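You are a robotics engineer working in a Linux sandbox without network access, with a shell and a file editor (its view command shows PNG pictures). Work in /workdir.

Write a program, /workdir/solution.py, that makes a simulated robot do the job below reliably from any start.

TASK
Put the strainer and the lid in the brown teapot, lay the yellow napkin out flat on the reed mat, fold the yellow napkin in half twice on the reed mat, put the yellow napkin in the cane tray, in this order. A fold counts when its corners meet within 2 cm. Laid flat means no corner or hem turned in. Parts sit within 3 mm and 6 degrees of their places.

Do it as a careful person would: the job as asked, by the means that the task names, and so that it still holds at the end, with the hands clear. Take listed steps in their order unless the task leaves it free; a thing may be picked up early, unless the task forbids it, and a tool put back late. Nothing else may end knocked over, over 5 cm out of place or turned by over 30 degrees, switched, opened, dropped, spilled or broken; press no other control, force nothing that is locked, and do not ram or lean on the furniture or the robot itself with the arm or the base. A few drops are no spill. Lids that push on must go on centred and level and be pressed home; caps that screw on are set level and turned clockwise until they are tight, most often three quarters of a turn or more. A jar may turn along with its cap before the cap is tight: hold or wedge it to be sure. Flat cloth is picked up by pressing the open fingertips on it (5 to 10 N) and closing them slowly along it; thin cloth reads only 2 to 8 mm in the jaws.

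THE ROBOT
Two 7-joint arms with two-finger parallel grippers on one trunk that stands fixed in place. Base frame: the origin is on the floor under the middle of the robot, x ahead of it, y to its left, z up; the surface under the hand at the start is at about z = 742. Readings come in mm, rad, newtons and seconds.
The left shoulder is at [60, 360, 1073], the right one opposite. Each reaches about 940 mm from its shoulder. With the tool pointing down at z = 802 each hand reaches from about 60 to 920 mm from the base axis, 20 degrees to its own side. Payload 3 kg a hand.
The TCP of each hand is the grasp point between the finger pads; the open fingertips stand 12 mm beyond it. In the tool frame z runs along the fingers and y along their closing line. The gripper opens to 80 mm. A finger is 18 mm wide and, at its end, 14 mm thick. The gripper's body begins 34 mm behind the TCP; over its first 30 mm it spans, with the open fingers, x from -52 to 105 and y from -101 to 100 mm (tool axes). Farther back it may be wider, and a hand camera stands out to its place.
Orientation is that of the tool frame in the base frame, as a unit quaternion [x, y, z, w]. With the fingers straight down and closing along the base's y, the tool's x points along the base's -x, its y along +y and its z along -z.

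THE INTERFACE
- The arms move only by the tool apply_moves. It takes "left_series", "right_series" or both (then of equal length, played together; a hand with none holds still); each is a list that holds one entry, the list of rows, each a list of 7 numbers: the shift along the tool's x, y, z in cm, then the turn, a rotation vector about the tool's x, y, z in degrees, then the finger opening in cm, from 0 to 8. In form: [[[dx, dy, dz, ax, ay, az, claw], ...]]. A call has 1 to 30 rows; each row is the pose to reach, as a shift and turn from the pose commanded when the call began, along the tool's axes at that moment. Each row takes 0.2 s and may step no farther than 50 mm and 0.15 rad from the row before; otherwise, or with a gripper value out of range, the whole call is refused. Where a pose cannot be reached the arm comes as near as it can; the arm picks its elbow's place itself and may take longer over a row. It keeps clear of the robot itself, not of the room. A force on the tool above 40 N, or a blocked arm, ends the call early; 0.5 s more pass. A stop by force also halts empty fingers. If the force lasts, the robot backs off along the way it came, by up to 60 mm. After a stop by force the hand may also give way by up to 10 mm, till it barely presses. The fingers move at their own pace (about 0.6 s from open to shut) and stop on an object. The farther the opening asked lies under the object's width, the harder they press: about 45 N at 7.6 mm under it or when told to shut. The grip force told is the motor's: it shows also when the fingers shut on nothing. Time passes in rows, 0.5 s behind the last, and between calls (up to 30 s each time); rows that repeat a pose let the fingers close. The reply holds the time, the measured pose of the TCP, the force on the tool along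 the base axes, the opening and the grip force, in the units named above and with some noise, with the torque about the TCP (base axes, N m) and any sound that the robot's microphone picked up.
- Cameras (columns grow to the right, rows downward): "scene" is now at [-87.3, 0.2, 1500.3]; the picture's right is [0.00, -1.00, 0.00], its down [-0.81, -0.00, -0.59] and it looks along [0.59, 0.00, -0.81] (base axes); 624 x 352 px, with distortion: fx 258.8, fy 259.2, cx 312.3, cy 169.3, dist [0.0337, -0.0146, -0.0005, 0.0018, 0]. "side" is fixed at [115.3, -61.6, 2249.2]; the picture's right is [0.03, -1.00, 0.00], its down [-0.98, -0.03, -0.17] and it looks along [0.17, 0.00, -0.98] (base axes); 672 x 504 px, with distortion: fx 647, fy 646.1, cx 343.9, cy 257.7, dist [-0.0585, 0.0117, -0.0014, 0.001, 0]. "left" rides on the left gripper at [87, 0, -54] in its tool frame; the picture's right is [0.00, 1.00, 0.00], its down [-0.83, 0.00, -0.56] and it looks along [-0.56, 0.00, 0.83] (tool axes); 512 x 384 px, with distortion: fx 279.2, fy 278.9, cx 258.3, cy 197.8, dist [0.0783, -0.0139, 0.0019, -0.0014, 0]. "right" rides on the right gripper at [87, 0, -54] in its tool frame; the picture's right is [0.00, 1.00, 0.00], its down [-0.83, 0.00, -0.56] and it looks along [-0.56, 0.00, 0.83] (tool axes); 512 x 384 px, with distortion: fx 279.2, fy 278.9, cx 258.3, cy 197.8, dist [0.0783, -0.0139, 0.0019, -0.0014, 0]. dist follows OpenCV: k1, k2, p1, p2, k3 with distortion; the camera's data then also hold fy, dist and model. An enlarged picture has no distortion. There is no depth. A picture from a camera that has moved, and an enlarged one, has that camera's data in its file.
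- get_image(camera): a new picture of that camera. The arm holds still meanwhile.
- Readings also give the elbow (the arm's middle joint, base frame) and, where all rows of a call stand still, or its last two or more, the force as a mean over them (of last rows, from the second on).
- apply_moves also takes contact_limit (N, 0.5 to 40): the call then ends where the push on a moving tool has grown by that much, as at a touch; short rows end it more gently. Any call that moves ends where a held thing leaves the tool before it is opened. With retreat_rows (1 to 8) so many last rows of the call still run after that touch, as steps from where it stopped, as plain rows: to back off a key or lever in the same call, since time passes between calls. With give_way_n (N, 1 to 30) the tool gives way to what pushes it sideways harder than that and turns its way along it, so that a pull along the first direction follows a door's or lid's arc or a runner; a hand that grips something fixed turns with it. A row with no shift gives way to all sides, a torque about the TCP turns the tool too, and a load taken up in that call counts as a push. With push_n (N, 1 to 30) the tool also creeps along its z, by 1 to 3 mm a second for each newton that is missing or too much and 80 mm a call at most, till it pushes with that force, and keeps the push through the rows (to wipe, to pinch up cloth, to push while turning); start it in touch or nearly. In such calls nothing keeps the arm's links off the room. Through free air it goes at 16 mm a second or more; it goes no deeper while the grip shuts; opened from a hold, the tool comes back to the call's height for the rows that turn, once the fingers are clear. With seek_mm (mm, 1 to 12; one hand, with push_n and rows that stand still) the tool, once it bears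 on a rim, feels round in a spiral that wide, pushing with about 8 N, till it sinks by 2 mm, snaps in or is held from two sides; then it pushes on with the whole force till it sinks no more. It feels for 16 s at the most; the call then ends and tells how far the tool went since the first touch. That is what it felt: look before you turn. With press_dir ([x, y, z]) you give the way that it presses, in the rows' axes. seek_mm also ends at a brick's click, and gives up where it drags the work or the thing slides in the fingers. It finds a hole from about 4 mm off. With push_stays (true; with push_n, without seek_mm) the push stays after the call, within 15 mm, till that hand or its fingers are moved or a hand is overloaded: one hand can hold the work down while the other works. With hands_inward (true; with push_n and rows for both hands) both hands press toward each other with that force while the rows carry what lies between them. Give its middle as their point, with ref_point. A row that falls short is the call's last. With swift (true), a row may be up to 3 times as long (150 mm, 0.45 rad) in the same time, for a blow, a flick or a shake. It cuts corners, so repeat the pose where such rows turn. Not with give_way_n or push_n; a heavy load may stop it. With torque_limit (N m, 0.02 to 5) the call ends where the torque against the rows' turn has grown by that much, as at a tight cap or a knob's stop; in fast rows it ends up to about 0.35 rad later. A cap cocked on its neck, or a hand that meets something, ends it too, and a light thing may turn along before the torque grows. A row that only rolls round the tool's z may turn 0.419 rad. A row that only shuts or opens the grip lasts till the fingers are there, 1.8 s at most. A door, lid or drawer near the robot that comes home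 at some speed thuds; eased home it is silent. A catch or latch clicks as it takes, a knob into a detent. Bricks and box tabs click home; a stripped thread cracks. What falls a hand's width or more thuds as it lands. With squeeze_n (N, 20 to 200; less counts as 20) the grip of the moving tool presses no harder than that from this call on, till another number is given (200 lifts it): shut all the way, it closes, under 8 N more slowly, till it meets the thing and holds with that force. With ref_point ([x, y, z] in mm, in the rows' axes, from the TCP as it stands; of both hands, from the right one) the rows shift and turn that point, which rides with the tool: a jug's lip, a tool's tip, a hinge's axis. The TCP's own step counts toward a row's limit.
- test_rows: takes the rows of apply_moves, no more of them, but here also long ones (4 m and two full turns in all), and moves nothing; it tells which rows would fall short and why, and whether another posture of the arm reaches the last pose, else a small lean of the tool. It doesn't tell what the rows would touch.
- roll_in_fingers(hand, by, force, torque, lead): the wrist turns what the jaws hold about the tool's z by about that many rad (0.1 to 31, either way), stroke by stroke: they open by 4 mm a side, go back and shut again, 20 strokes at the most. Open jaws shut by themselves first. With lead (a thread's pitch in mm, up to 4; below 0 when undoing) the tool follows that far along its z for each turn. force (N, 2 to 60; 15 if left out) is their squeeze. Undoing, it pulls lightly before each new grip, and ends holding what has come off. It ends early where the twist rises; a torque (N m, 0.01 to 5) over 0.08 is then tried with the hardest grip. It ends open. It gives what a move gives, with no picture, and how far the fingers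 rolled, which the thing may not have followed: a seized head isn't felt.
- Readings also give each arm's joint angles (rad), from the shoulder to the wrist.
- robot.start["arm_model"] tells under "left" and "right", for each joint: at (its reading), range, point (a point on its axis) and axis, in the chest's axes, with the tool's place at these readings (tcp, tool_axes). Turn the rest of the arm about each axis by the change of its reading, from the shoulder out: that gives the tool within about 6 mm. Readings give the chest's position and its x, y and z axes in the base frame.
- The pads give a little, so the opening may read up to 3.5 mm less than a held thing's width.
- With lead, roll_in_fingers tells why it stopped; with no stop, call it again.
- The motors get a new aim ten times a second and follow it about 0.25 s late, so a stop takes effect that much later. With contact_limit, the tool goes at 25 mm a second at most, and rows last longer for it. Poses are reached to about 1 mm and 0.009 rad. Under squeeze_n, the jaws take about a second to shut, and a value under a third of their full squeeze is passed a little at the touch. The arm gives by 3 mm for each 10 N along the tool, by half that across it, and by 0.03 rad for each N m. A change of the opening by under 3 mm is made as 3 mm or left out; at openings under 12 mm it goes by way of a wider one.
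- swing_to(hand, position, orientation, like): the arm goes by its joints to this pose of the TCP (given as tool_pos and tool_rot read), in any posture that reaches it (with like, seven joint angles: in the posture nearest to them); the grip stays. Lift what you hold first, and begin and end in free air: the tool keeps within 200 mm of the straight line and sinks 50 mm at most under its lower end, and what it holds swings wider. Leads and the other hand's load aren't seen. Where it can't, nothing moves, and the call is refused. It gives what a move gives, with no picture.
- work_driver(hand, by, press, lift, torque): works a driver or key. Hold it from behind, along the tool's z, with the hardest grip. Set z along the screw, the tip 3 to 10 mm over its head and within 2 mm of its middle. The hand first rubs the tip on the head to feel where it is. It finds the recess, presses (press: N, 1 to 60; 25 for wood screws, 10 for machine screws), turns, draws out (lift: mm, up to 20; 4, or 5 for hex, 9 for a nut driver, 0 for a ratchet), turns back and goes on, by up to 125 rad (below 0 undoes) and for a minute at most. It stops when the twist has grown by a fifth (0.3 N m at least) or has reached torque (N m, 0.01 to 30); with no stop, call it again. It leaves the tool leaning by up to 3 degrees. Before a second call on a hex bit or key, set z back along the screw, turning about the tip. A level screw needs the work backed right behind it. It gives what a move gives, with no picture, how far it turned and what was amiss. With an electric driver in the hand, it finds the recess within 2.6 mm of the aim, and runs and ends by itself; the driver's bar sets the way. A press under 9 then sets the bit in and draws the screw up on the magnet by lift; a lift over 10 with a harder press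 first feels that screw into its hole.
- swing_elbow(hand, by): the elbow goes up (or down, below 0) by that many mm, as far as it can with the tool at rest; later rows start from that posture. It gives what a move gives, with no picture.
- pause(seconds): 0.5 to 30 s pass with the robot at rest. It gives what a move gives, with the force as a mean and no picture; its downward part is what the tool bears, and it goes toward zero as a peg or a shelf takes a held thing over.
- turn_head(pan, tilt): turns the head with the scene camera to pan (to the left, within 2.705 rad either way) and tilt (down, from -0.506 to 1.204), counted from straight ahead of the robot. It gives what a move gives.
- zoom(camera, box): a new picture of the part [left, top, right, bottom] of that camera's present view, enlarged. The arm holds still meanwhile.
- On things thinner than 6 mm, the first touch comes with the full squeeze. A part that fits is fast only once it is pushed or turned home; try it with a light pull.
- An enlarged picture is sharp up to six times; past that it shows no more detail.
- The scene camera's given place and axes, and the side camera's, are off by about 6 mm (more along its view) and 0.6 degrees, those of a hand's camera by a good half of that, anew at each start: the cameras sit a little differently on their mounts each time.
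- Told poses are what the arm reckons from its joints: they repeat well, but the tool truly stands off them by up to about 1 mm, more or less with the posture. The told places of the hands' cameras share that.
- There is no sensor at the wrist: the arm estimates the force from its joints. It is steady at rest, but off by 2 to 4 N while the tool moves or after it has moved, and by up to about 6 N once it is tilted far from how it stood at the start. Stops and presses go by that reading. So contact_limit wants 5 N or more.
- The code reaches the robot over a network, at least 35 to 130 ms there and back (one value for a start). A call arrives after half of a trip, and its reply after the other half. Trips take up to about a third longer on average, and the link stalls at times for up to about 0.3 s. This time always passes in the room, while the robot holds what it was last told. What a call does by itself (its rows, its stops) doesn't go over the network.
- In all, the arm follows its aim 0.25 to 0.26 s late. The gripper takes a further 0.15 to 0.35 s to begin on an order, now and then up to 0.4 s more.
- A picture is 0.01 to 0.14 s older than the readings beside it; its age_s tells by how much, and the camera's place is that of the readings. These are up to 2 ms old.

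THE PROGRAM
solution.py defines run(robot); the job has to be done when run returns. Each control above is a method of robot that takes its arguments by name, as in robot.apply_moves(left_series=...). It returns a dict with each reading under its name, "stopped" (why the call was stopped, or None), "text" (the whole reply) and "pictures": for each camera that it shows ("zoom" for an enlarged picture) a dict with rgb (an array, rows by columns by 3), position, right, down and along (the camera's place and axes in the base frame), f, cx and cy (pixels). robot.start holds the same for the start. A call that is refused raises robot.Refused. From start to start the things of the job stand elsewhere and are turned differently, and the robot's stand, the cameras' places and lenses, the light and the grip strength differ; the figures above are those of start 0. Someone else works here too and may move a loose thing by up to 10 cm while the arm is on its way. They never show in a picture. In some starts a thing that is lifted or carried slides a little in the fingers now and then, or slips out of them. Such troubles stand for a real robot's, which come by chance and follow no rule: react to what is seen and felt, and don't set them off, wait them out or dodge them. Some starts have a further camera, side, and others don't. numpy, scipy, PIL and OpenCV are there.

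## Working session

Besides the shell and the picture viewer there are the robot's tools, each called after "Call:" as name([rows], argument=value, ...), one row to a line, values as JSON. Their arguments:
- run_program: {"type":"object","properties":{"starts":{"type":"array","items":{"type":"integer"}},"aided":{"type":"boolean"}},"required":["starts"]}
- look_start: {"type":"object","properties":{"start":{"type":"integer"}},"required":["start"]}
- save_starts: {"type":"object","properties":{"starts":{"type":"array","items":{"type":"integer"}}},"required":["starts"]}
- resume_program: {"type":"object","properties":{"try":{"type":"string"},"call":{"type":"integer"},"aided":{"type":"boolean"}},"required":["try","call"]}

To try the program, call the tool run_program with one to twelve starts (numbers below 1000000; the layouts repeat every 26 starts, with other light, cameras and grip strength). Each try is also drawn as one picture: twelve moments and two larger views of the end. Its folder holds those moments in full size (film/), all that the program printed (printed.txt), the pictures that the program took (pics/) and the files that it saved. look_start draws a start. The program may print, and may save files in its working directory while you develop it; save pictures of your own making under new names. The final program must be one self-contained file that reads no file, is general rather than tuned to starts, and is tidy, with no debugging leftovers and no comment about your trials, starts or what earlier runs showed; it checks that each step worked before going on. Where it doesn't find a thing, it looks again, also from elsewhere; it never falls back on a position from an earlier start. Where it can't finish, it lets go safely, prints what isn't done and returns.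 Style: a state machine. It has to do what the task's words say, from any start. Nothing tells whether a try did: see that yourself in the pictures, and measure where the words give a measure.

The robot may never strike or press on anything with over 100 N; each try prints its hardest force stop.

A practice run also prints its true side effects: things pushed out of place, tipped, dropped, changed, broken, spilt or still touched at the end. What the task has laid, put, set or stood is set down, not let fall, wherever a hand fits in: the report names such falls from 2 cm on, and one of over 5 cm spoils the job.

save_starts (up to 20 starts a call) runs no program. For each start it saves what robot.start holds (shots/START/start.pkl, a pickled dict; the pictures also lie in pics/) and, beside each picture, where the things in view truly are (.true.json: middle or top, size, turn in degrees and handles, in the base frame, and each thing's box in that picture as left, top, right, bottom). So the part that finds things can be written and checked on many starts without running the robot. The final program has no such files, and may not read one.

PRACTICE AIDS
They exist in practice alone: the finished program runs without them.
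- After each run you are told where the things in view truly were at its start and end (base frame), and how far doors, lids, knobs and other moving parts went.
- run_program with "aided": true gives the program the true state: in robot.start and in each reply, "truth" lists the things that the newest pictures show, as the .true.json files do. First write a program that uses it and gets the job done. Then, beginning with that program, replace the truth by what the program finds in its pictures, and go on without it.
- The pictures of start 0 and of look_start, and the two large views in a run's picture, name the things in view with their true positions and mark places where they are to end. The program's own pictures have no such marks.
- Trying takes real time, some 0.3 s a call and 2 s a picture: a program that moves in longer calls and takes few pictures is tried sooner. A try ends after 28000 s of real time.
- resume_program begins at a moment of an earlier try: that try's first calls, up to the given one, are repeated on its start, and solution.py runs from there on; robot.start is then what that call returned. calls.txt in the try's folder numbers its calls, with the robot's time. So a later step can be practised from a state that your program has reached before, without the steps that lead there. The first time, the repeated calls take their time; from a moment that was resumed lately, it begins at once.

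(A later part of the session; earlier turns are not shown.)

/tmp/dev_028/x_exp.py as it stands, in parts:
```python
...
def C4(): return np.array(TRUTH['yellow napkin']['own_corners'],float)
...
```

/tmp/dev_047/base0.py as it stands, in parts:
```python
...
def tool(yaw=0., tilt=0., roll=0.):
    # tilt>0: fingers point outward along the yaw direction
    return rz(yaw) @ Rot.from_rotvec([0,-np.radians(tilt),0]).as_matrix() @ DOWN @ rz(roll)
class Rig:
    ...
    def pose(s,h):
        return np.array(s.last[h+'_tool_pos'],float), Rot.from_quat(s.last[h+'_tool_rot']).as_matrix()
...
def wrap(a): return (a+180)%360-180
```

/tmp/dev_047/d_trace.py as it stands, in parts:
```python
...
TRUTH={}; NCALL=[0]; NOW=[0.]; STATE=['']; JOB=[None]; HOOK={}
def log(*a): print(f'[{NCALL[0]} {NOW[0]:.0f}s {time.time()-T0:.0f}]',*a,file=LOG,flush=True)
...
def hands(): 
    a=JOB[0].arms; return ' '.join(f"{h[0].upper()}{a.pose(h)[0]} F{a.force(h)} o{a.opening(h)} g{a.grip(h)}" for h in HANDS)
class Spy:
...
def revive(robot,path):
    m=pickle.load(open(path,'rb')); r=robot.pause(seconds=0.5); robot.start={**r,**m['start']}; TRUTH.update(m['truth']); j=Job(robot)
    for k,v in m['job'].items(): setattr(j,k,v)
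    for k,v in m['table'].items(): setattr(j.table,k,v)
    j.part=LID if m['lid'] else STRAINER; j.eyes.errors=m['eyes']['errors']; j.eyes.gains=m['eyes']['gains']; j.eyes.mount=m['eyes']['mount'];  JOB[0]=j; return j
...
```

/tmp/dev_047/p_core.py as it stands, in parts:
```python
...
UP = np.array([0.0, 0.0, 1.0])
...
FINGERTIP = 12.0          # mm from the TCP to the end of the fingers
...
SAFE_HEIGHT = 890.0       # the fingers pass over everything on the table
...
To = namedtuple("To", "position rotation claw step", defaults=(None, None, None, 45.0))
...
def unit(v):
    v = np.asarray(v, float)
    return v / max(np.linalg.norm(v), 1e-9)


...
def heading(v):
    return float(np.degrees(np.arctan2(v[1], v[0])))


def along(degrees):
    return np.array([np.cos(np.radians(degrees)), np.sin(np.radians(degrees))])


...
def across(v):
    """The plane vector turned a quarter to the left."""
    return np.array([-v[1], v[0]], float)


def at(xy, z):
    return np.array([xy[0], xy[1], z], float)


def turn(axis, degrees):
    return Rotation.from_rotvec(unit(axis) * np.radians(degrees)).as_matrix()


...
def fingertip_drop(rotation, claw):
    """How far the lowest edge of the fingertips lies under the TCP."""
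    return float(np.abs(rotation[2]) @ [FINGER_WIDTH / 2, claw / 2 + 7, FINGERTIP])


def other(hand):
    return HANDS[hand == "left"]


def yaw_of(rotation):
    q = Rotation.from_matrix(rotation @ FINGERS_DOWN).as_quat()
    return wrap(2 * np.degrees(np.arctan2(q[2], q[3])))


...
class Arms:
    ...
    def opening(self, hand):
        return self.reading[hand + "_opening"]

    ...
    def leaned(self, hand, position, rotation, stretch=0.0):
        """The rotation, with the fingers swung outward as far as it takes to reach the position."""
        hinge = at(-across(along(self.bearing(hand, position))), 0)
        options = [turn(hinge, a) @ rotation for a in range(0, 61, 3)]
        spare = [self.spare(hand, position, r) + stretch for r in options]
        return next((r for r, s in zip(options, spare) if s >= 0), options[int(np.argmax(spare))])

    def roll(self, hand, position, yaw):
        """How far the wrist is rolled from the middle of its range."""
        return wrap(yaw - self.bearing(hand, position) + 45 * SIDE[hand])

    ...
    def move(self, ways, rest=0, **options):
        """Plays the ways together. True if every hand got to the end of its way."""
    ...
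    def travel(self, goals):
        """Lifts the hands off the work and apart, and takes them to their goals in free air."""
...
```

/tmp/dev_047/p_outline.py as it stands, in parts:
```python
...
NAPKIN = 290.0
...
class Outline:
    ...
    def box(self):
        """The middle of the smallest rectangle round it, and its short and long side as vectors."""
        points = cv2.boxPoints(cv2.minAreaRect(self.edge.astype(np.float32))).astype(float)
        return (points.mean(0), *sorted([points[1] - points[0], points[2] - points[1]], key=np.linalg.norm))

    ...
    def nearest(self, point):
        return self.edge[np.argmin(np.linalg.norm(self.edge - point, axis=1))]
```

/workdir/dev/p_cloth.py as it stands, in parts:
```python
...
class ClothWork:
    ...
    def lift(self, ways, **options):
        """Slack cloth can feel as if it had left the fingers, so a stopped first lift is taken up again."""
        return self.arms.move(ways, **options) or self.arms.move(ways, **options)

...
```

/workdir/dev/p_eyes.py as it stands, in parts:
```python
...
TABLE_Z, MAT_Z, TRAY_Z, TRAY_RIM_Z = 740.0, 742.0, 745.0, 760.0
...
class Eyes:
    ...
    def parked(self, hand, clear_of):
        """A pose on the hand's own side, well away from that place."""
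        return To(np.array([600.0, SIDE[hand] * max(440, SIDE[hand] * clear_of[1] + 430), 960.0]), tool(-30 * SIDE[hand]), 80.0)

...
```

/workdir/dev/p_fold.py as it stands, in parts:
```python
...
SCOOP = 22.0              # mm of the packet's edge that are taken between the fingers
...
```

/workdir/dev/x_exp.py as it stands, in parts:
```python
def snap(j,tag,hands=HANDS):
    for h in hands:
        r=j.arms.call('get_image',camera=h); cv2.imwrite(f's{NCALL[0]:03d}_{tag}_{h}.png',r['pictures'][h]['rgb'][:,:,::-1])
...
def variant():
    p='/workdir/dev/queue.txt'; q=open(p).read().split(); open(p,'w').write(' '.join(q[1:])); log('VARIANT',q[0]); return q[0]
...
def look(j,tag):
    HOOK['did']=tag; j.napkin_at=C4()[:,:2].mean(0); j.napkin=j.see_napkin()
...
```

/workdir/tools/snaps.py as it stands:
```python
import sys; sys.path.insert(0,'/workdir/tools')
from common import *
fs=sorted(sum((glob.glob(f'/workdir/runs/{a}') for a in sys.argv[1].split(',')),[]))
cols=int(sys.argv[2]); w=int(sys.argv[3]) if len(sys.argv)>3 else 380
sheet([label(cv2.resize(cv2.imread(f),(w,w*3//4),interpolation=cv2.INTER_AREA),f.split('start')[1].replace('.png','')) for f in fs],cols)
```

```bash
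cd /workdir; grep STAGE runs/048*/log.txt | python3 -c "
import sys,json,numpy as np
np.set_printoptions(precision=0,suppress=True)
d=np.array([258.9,-165.5]);d/=np.linalg.norm(d);s=np.array([-d[1],d[0]])
for l in sys.stdin:
    t=l.split('STAGE ')[1]; tag,js=t.split(' ',1); C=np.array(json.loads(js)['C'])
    print(tag,*[np.array([(c[:2]-[727,-21])@d,(c[:2]-[727,-21])@s,c[2]-742]) for c in C])
"; python3 tools/snaps.py '048*/s0*.png' 2 700
```

```text
start [ 1. -1. 12.] [-11.   2.   3.] [-295.    3.    3.] [-290.    0.   12.]
grip [-1. -3. 12.] [-11.   0.   3.] [-266.   -2.   19.] [-261.    3.   37.]
arc0 [-1. -3. 12.] [-11.   0.   3.] [-237.   -3.   54.] [-232.    3.   72.]
arc1 [-1. -3. 12.] [-11.   0.   3.] [-193.   -3.   98.] [-189.    3.  115.]
arc2 [-1. -3. 12.] [-11.   0.   3.] [-150.   -3.  123.] [-146.    3.  140.]
arc3 [-1. -3. 12.] [-11.   0.   3.] [-107.   -3.   95.] [-105.    2.  112.]
arc4 [-1. -3. 12.] [-11.   0.   3.] [-70.  -3.  59.] [-68.   2.  77.]
arc5 [-0. -1. 11.] [-11.   0.   3.] [-42.  -4.  23.] [-39.   2.  40.]
arc6 [2. 2. 2.] [-9.  1.  1.] [-29.  -5.   7.] [-24.   1.  27.]
arc7 [2. 2. 2.] [-9.  0.  0.] [-27.  -6.   4.] [-23.   1.  25.]
open [3. 3. 5.] [-9.  1.  3.] [-23.   2.  12.] [3. 3. 6.]
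done [3. 1. 4.] [-8. -2.  2.] [-9.  4.  7.] [3. 1. 5.]
kneaded [0. 1. 4.] [-10.  -1.   2.] [-19.   3.   5.] [1. 1. 5.]
```

View /tmp/m.png

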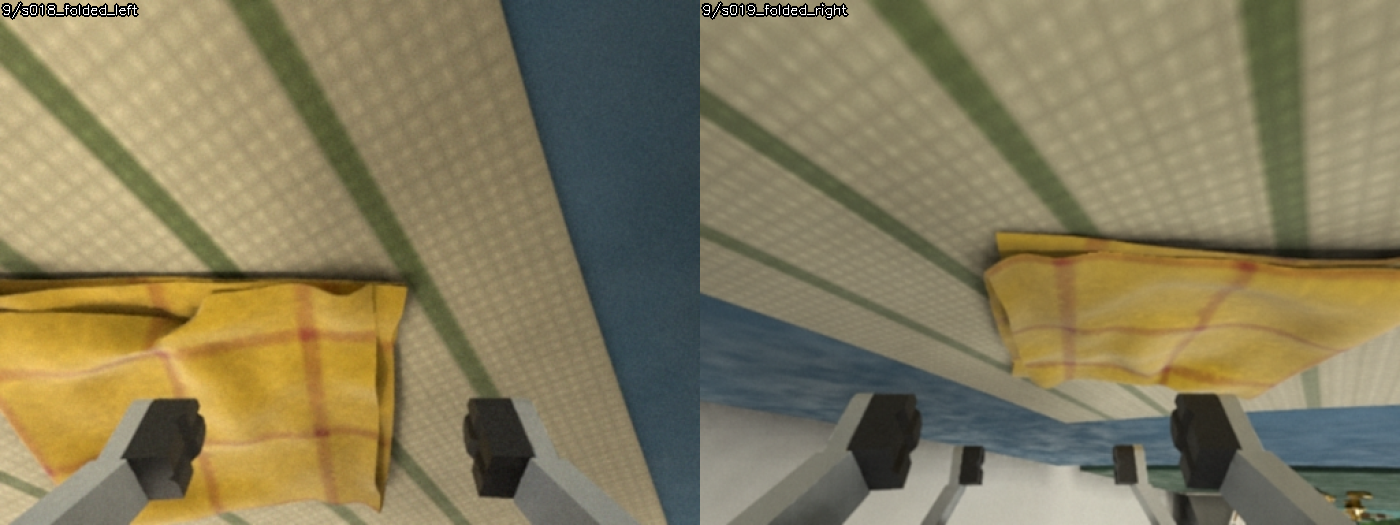

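```bash
cd /workdir; sed -n '212,218p' runs/048_start9/calls.txt | cut -c1-120; cd dev; cat >> x_lab.py <<'EOF'
def packet9(robot):
    j=revive(Spy(robot),'/workdir/runs/048_start9/memo_end.pkl'); STATE[0]='lab'; j.folds=2; j.napkin_at=np.array([628.,-43]); return j
def own(tag,d=None):
    C=C4(); D=np.linalg.norm(C[:,None]-C,axis=-1).max(); D2=np.linalg.norm((C[:,None]-C)[...,:2],axis=-1).max()
    if d is None:
        n=TRUTH['yellow napkin']; d=turn(UP,-45)[:2,:2]@unit(C[:,:2].mean(0)-np.array(n['centre'][:2]))
    s=across(d); log('OWN',tag,*[np.array([(c-C[1])[:2]@d,(c-C[1])[:2]@s,c[2]-742]).round().astype(int) for c in C],f'3D {D:.0f} xy {D2:.0f}',JOB[0].arms.opening('right'))
EOF
cat > /tmp/run_part.py <<'EOF'
def run(robot):
    j=packet9(robot); arms=a=j.arms; table=j.table; hand='right'; look(j,'before'); own('before',-j.crease_side)
    middle, *sides = j.napkin.box()
    side = max(sides, key=lambda s: abs(unit(s) @ j.crease_side))
    outward, direction = unit(side) * np.sign(side @ j.crease_side), along(table.tray_yaw - 90)
    edge = j.napkin.nearest(middle + outward * np.linalg.norm(side) / 2)
    end = table.tray - 50 * along(table.tray_yaw) + (NAPKIN / 4 - SCOOP + 8) * direction
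    swing = wrap(heading(direction) - heading(outward))
    yaw = min((heading(outward) + 90, heading(outward) - 90), key=lambda y: max(abs(arms.roll(hand, edge, y)), abs(arms.roll(hand, end, y + swing))))
    log(edge,end,swing,yaw)
    D=lambda: -turn(UP,yaw_of(a.pose(hand)[1])-yaw)[:2,:2]@outward
    claw = 2 * SCOOP
    rotation = turn(at(across(outward), 0), 4) @ arms.leaned(hand, at(edge, 760), tool(yaw))
    z = MAT_Z + fingertip_drop(rotation, claw) - 2
    arms.travel({hand: To(at(edge, SAFE_HEIGHT), rotation, claw), other(hand): j.eyes.parked(other(hand), edge)})
    arms.move({hand: [To(at(edge, z + 30)), To(at(edge, z + 10), step=12), To(at(edge, z), step=3)]},rest=1); own('pressed',D()); snap(j,'pressed',[hand])
    arms.move({hand: [To(at(edge - (SCOOP - c / 2) * outward, z), claw=c) for c in np.linspace(claw, 0, 8)[1:]] + 2 * [To()]}); own('shut',D()); snap(j,'shut',[hand])
    j.lift({hand: [To(at(edge - SCOOP * outward, z + 30), step=10)]}, rest=1); own('lift',D()); snap(j,'lift',[hand])
    knots = np.array([edge - SCOOP * outward, edge + 10 * outward + 30 * direction, end - 290 * direction, end - 230 * direction])
    way = []
    for share in np.linspace(0, 1, 9)[1:]:
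        point = at(np.array([1, 3, 3, 1]) * share ** np.arange(4) * (1 - share) ** np.arange(3, -1, -1) @ knots, MAT_Z + FINGERTIP + 40)
        way.append(To(point, arms.leaned(hand, point, tool(yaw + swing * min(1.4 * share, 1))), step=20))
    way += [To(at(end - s * direction, z + FINGERTIP), step=step) for s, z, step in ((170, MAT_Z + 62, 20), (90, MAT_Z + 62, 20), (15, TRAY_Z + 28, 18), (0, TRAY_Z + 9, 8))]
    for k0,k1 in ((0,4),(4,8),(8,9),(9,10),(10,11),(11,12)):
        a.move({hand:way[k0:k1]}); own(f'tow{k1}',D())
        if k1 in(8,10,12): snap(j,f'tow{k1}',[hand])
    arms.move({hand: [To(claw=24.0), To(), To(at(end, TRAY_Z + 50), step=10)]}); own('open',D()); snap(j,'open',[hand])
    arms.move({hand:[To(at(end, SAFE_HEIGHT), step=25)]}); own('away',D()); snap(j,'away',[hand])
EOF
cat x_lab.py /tmp/run_part.py > x_exp.py; cd ..; tools/mk.sh 9999 x_exp.py
```

```text
212 414.9 s apply_moves
213 420.7 s apply_moves
214 420.8 s get_image
215 420.9 s get_image
216 425.0 s apply_moves
217 431.6 s apply_moves
218 435.4 s apply_moves
1835 ../solution.py
```

Call:
resume_program(try="048_start9", call=213, aided=true)

```text
start 9: the program ran to its end; ended at 455 s after 24 calls; force stops 0; side effects: none; picture: runs/049_start9/film.png
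truly, at the start (base frame, mm): teapot strainer middle [791.0, 246.0, 768.0], turned -126.0 degrees; brown teapot lid middle [676.0, 387.0, 756.0], turned 84.0 degrees; yellow napkin middle [511.0, 308.0, 761.0], its own corners [[429.0, 308.0, 741.0], [483.0, 249.0, 741.0], [607.0, 260.0, 757.0], [477.0, 340.0, 777.0]], 23% lying open; reed mat top [565.0, -70.0, 742.0], turned 0.0 degrees; tea tray top [547.0, -420.0, 745.0], turned -90.0 degrees
truly, at the end (base frame, mm): teapot strainer middle [670.0, -423.0, 808.0], turned -125.0 degrees; brown teapot lid middle [669.0, -424.0, 846.0], turned 84.0 degrees; yellow napkin middle [498.0, -417.0, 748.0], its own corners [[432.0, -337.0, 749.0], [433.0, -347.0, 747.0], [418.0, -364.0, 748.0], [433.0, -337.0, 750.0]], 27% lying open; reed mat top [565.0, -70.0, 742.0], turned 0.0 degrees; tea tray top [547.0, -420.0, 745.0], turned -90.0 degrees; cane tray middle [547.0, -420.0, 751.0], turned -90.0 degrees; brown teapot middle [670.0, -420.0, 785.0], turned -90.0 degrees
```

```bash
cd /workdir; grep -v STAGE runs/049*/log.txt | cut -c1-200;  python3 tools/snaps.py '049*/s0*.png' 4 480
```

```text
[3 429s 150]    SWING left True
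[4 429s 152] NAPKIN after before area 27 box [153.1 154.4] flaws  open 0.26 near 7 all 13 [[730, -22, 746], [719, -18, 744], [721, -13, 749], [730, -22, 747]] 
[4 429s 152] OWN before [11  3  4] [0 0 2] [-1  5  7] [11  3  5] 3D 13 xy 13 79.9
[4 429s 152] [562.4  -7.2] [ 499.3 -478.1] 120.27838972438246 59.72161027561751
[6 435s 165] OWN pressed [12  2  4] [0 0 2] [-1  5  7] [12  2  5] 3D 13 xy 13 43.9
[8 438s 187] OWN shut [11  2  4] [0 0 2] [-10   9   6] [11  2  5] 3D 23 xy 23 2.4
[10 440s 195]    lift True [(2.4, 24.5)] 
[10 440s 195] OWN lift [11  2  4] [0 0 2] [-11   9   6] [10  0  5] 3D 23 xy 23 2.4
[12 443s 215] OWN tow4 [11 -2  4] [0 0 2] [-8 13  6] [10 -2  5] 3D 24 xy 24 2.0
[13 446s 230] OWN tow8 [11  1  4] [0 0 2] [-10  12   6] [10  0  5] 3D 24 xy 24 2.0
[15 447s 240] OWN tow9 [11  2  4] [0 0 2] [-11  11   7] [11  0  5] 3D 25 xy 25 2.0
[16 448s 251] OWN tow10 [13  1  2] [0 0 2] [-10  15  13] [13  0  3] 3D 29 xy 27 2.0
[18 450s 266] OWN tow11 [11  1  7] [0 0 5] [-16  15   8] [11  0  8] 3D 31 xy 31 2.0
[19 452s 276] OWN tow12 [10  1  7] [0 0 5] [-17  15   7] [10  0  8] 3D 31 xy 31 2.0
[21 454s 290] OWN open [10  1  7] [0 0 5] [-17  15   6] [10  0  8] 3D 31 xy 31 24.1
[23 455s 293] OWN away [10  1  7] [0 0 5] [-17  15   6] [10  0  8] 3D 31 xy 31 24.1
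```

View /tmp/m.png

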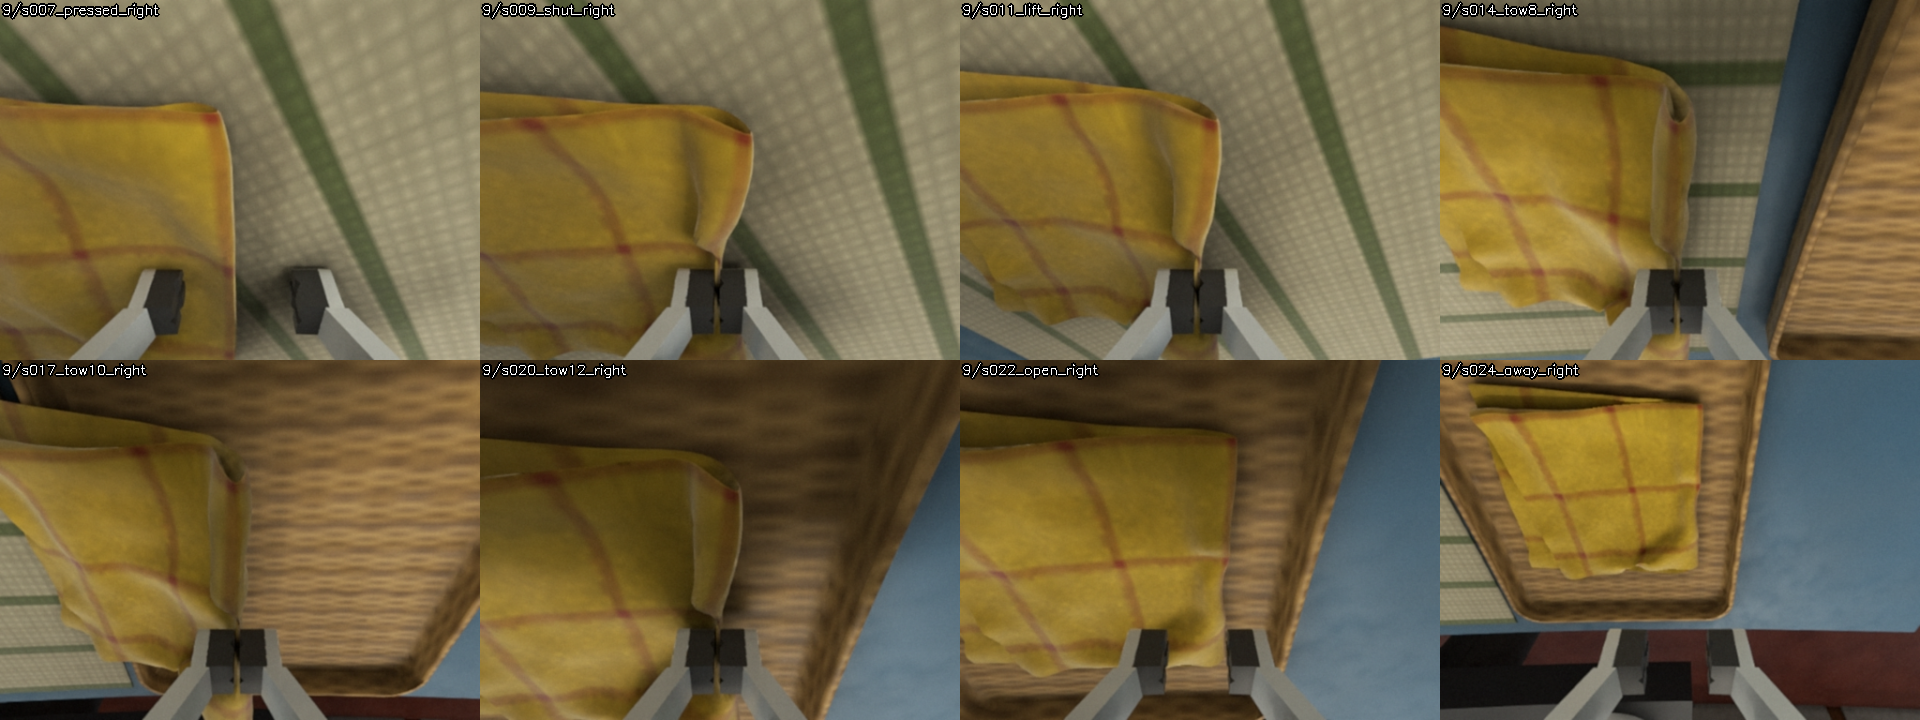

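```bash
cd /workdir/dev; cat >> x_lab.py <<'EOF'
def stow_lab(j,pin=22,c0=31,creep=0,lagrows=1,dip=4,press=2,high=62,off=0,pics=True,tag=''):
    arms=a=j.arms; table=j.table; hand='right'
    middle, *sides = j.napkin.box()
    side = max(sides, key=lambda s: abs(unit(s) @ j.crease_side))
    outward, direction = unit(side) * np.sign(side @ j.crease_side), along(table.tray_yaw - 90)
    op=across(outward)*np.sign(across(outward)@(C4()[:,:2].mean(0)-middle))
    edge = j.napkin.nearest(middle + outward * np.linalg.norm(side) / 2+off*op)
    end = table.tray - 50 * along(table.tray_yaw) + (NAPKIN / 4 - pin + 8) * direction
    swing = wrap(heading(direction) - heading(outward))
    yaw = min((heading(outward) + 90, heading(outward) - 90), key=lambda y: max(abs(arms.roll(hand, edge, y)), abs(arms.roll(hand, end, y + swing))))
    D=lambda: -turn(UP,yaw_of(a.pose(hand)[1])-yaw)[:2,:2]@outward
    R = turn(at(across(outward), 0), dip) @ arms.leaned(hand, at(edge, 760), tool(yaw))
    z = MAT_Z + fingertip_drop(R, c0) - press
    cs=np.r_[np.arange(c0,2.9,-3.1),0]; n=len(cs)
    P=lambda k: edge-(pin+creep*k/(n-1)-cs[k]/2)*outward
    arms.travel({hand: To(at(P(0), SAFE_HEIGHT), R, c0), other(hand): j.eyes.parked(other(hand), edge)})
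    arms.move({hand: [To(at(P(0), z + 30)), To(at(P(0), z + 10), step=12), To(at(P(0), z), step=3)]},rest=1); own('pressed',D()); log(hands()[60:])
    arms.move({hand: [To(at(P(int(np.clip(k-lagrows,0,n-1))), z), claw=float(cs[min(k,n-1)])) for k in range(1,n+lagrows+2)]}); own('shut',D()); pics and snap(j,tag+'shut',[hand])
    g=P(n-1); j.lift({hand: [To(at(g, z + 30), step=10)]}, rest=1); own('lift',D())
    knots = np.array([g, edge + 10 * outward + 30 * direction, end - 290 * direction, end - 230 * direction])
    way = []
    for share in np.linspace(0, 1, 9)[1:]:
        point = at(np.array([1, 3, 3, 1]) * share ** np.arange(4) * (1 - share) ** np.arange(3, -1, -1) @ knots, MAT_Z + FINGERTIP + 40+(high-62)*share)
        way.append(To(point, arms.leaned(hand, point, tool(yaw + swing * min(1.4 * share, 1))), step=20))
    tail=((170, MAT_Z + 62, 20), (90, MAT_Z + 62, 20), (15, TRAY_Z + 28, 18), (0, TRAY_Z + 9, 8)) if high<70 else \
         ((170, MAT_Z + high, 20), (115, MAT_Z + high, 20),(85,TRAY_Z+min(high,105),15),(45,TRAY_Z+60,15), (15, TRAY_Z + 28, 15), (0, TRAY_Z + 9, 8))
    way += [To(at(end - s * direction, z + FINGERTIP), step=step) for s, z, step in tail]
    for k0,k1 in [(0,8)]+[(k,k+1) for k in range(8,len(way))]:
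        a.move({hand:way[k0:k1]}); own(f'tow{k1}',D())
        if pics and k1 in(8,10,12): snap(j,f'{tag}tow{k1}',[hand])
    arms.move({hand: [To(claw=24.0), To(), To(at(end, TRAY_Z + 50), step=10),To(at(end, SAFE_HEIGHT), step=25)]}); own('away',D()); snap(j,tag+'away',[hand])
EOF
cat > /tmp/run_part.py <<'EOF'
def run(robot):
    j=packet9(robot); look(j,'before'); own('before',-j.crease_side)
    stow_lab(j,**eval('dict('+variant()+')'))
EOF
cat x_lab.py /tmp/run_part.py > x_exp.py; echo "high=110 creep=6,high=165" > queue.txt; cd ..; tools/mk.sh 9999 x_exp.py
```

```text
1840 ../solution.py
```

Call:
resume_program(try="048_start9", call=213, aided=true)

```text
start 9: the program ran to its end; ended at 456 s after 21 calls; force stops 0; side effects: none; picture: runs/050_start9/film.png
truly, at the start (base frame, mm): teapot strainer middle [791.0, 246.0, 768.0], turned -126.0 degrees; brown teapot lid middle [676.0, 387.0, 756.0], turned 84.0 degrees; yellow napkin middle [511.0, 308.0, 761.0], its own corners [[429.0, 308.0, 741.0], [483.0, 249.0, 741.0], [607.0, 260.0, 757.0], [477.0, 340.0, 777.0]], 23% lying open; reed mat top [565.0, -70.0, 742.0], turned 0.0 degrees; tea tray top [547.0, -420.0, 745.0], turned -90.0 degrees
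truly, at the end (base frame, mm): teapot strainer middle [670.0, -423.0, 808.0], turned -125.0 degrees; brown teapot lid middle [669.0, -424.0, 846.0], turned 84.0 degrees; yellow napkin middle [496.0, -418.0, 748.0], its own corners [[424.0, -344.0, 749.0], [427.0, -353.0, 747.0], [418.0, -361.0, 751.0], [425.0, -344.0, 750.0]], 26% lying open; reed mat top [565.0, -70.0, 742.0], turned 0.0 degrees; tea tray top [547.0, -420.0, 745.0], turned -90.0 degrees; cane tray middle [547.0, -420.0, 751.0], turned -90.0 degrees; brown teapot middle [670.0, -420.0, 785.0], turned -90.0 degrees
```

Call:
resume_program(try="048_start9", call=213, aided=true)

```text
start 9: the program ran to its end; ended at 457 s after 21 calls; force stops 0; side effects: none; picture: runs/051_start9/film.png
truly, at the start (base frame, mm): teapot strainer middle [791.0, 246.0, 768.0], turned -126.0 degrees; brown teapot lid middle [676.0, 387.0, 756.0], turned 84.0 degrees; yellow napkin middle [511.0, 308.0, 761.0], its own corners [[429.0, 308.0, 741.0], [483.0, 249.0, 741.0], [607.0, 260.0, 757.0], [477.0, 340.0, 777.0]], 23% lying open; reed mat top [565.0, -70.0, 742.0], turned 0.0 degrees; tea tray top [547.0, -420.0, 745.0], turned -90.0 degrees
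truly, at the end (base frame, mm): teapot strainer middle [670.0, -423.0, 808.0], turned -125.0 degrees; brown teapot lid middle [669.0, -424.0, 846.0], turned 84.0 degrees; yellow napkin middle [499.0, -441.0, 753.0], its own corners [[429.0, -384.0, 746.0], [437.0, -395.0, 745.0], [424.0, -370.0, 748.0], [429.0, -373.0, 746.0]], 23% lying open; reed mat top [565.0, -70.0, 742.0], turned 0.0 degrees; tea tray top [547.0, -420.0, 745.0], turned -90.0 degrees; cane tray middle [547.0, -420.0, 751.0], turned -90.0 degrees; brown teapot middle [670.0, -420.0, 785.0], turned -90.0 degrees
```

```bash
cd /workdir; grep -hE 'OWN|VARIANT|STOP|L\[|R\[' runs/05[01]*/log.txt | cut -c1-120;  python3 tools/snaps.py '05[01]*/s0*.png' 5 390
```

```text
[4 429s 35] OWN before [11  3  4] [0 0 2] [-1  5  7] [11  3  5] 3D 13 xy 13 79.9
[4 429s 35] VARIANT high=110
[6 436s 46] OWN pressed [11  2  4] [0 0 2] [-1  5  7] [11  2  5] 3D 13 xy 13 30.6
[7 439s 65] OWN shut [12  2  4] [0 0 2] [-3  7  8] [12  1  5] 3D 16 xy 16 3.1
[9 440s 75] OWN lift [12  2  4] [0 0 2] [-4  5  7] [11  2  5] 3D 16 xy 16 3.1
[10 445s 109] OWN tow8 [11  3  4] [0 0 2] [-4  6  7] [11  2  5] 3D 16 xy 16 3.1
[12 447s 121] OWN tow9 [11  3  2] [0 0 1] [-4  4  6] [12  3  2] 3D 17 xy 16 3.1
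[13 448s 128] OWN tow10 [10  4  3] [0 0 5] [ 0  6 18] [11  3  3] 3D 19 xy 11 3.1
[15 449s 137] OWN tow11 [8 4 6] [0 0 4] [-7  5 10] [9 3 6] 3D 17 xy 16 3.1
[16 451s 148] OWN tow12 [9 4 7] [0 0 5] [-8  6 10] [9 3 8] 3D 17 xy 17 3.1
[18 452s 156] OWN tow13 [9 3 7] [0 0 5] [-7  7 10] [10  3  8] 3D 18 xy 17 3.1
[19 454s 167] OWN tow14 [9 3 7] [0 0 5] [-8  9 11] [9 3 8] 3D 18 xy 18 3.1
[20 456s 179] OWN away [9 3 7] [0 0 5] [-8  9  9] [9 2 8] 3D 18 xy 18 24.1
[4 429s 36] OWN before [11  3  4] [0 0 2] [-1  5  7] [11  3  5] 3D 13 xy 13 79.9
[4 429s 36] VARIANT creep=6,high=165
[6 435s 45] OWN pressed [12  2  4] [0 0 2] [-1  5  7] [12  2  5] 3D 13 xy 13 30.6
[7 439s 62] OWN shut [12  2  4] [0 0 2] [0 6 7] [13  2  5] 3D 14 xy 13 7.1
[9 440s 74] OWN lift [12  2  4] [0 0 2] [-1  5  7] [12  1  5] 3D 14 xy 13 3.4
[10 445s 107] OWN tow8 [22 -4  1] [0 0 7] [45  4 16] [24  2  0] 3D 46 xy 45 2.4
[12 446s 118] OWN tow9 [22 -3 21] [ 0  0 30] [44  6 37] [22  3 22] 3D 45 xy 44 2.4
[13 448s 126] OWN tow10 [22 -2 22] [ 0  0 31] [43  8 39] [22  4 23] 3D 44 xy 44 2.4
[15 449s 139] OWN tow11 [12  7  4] [0 0 3] [22 13  5] [23  6  4] 3D 26 xy 26 2.4
[16 451s 149] OWN tow12 [12  7  4] [0 0 4] [25 11  6] [24  5  4] 3D 27 xy 27 2.4
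[18 452s 160] OWN tow13 [12  7  4] [0 0 4] [24 12  6] [23  6  4] 3D 27 xy 27 2.4
[19 454s 169] OWN tow14 [11  8  4] [0 0 3] [25 14  7] [23  8  4] 3D 29 xy 29 2.4
[20 457s 182] OWN away [11  8  4] [0 0 3] [25 13  6] [22  8  4] 3D 28 xy 28 23.5
```

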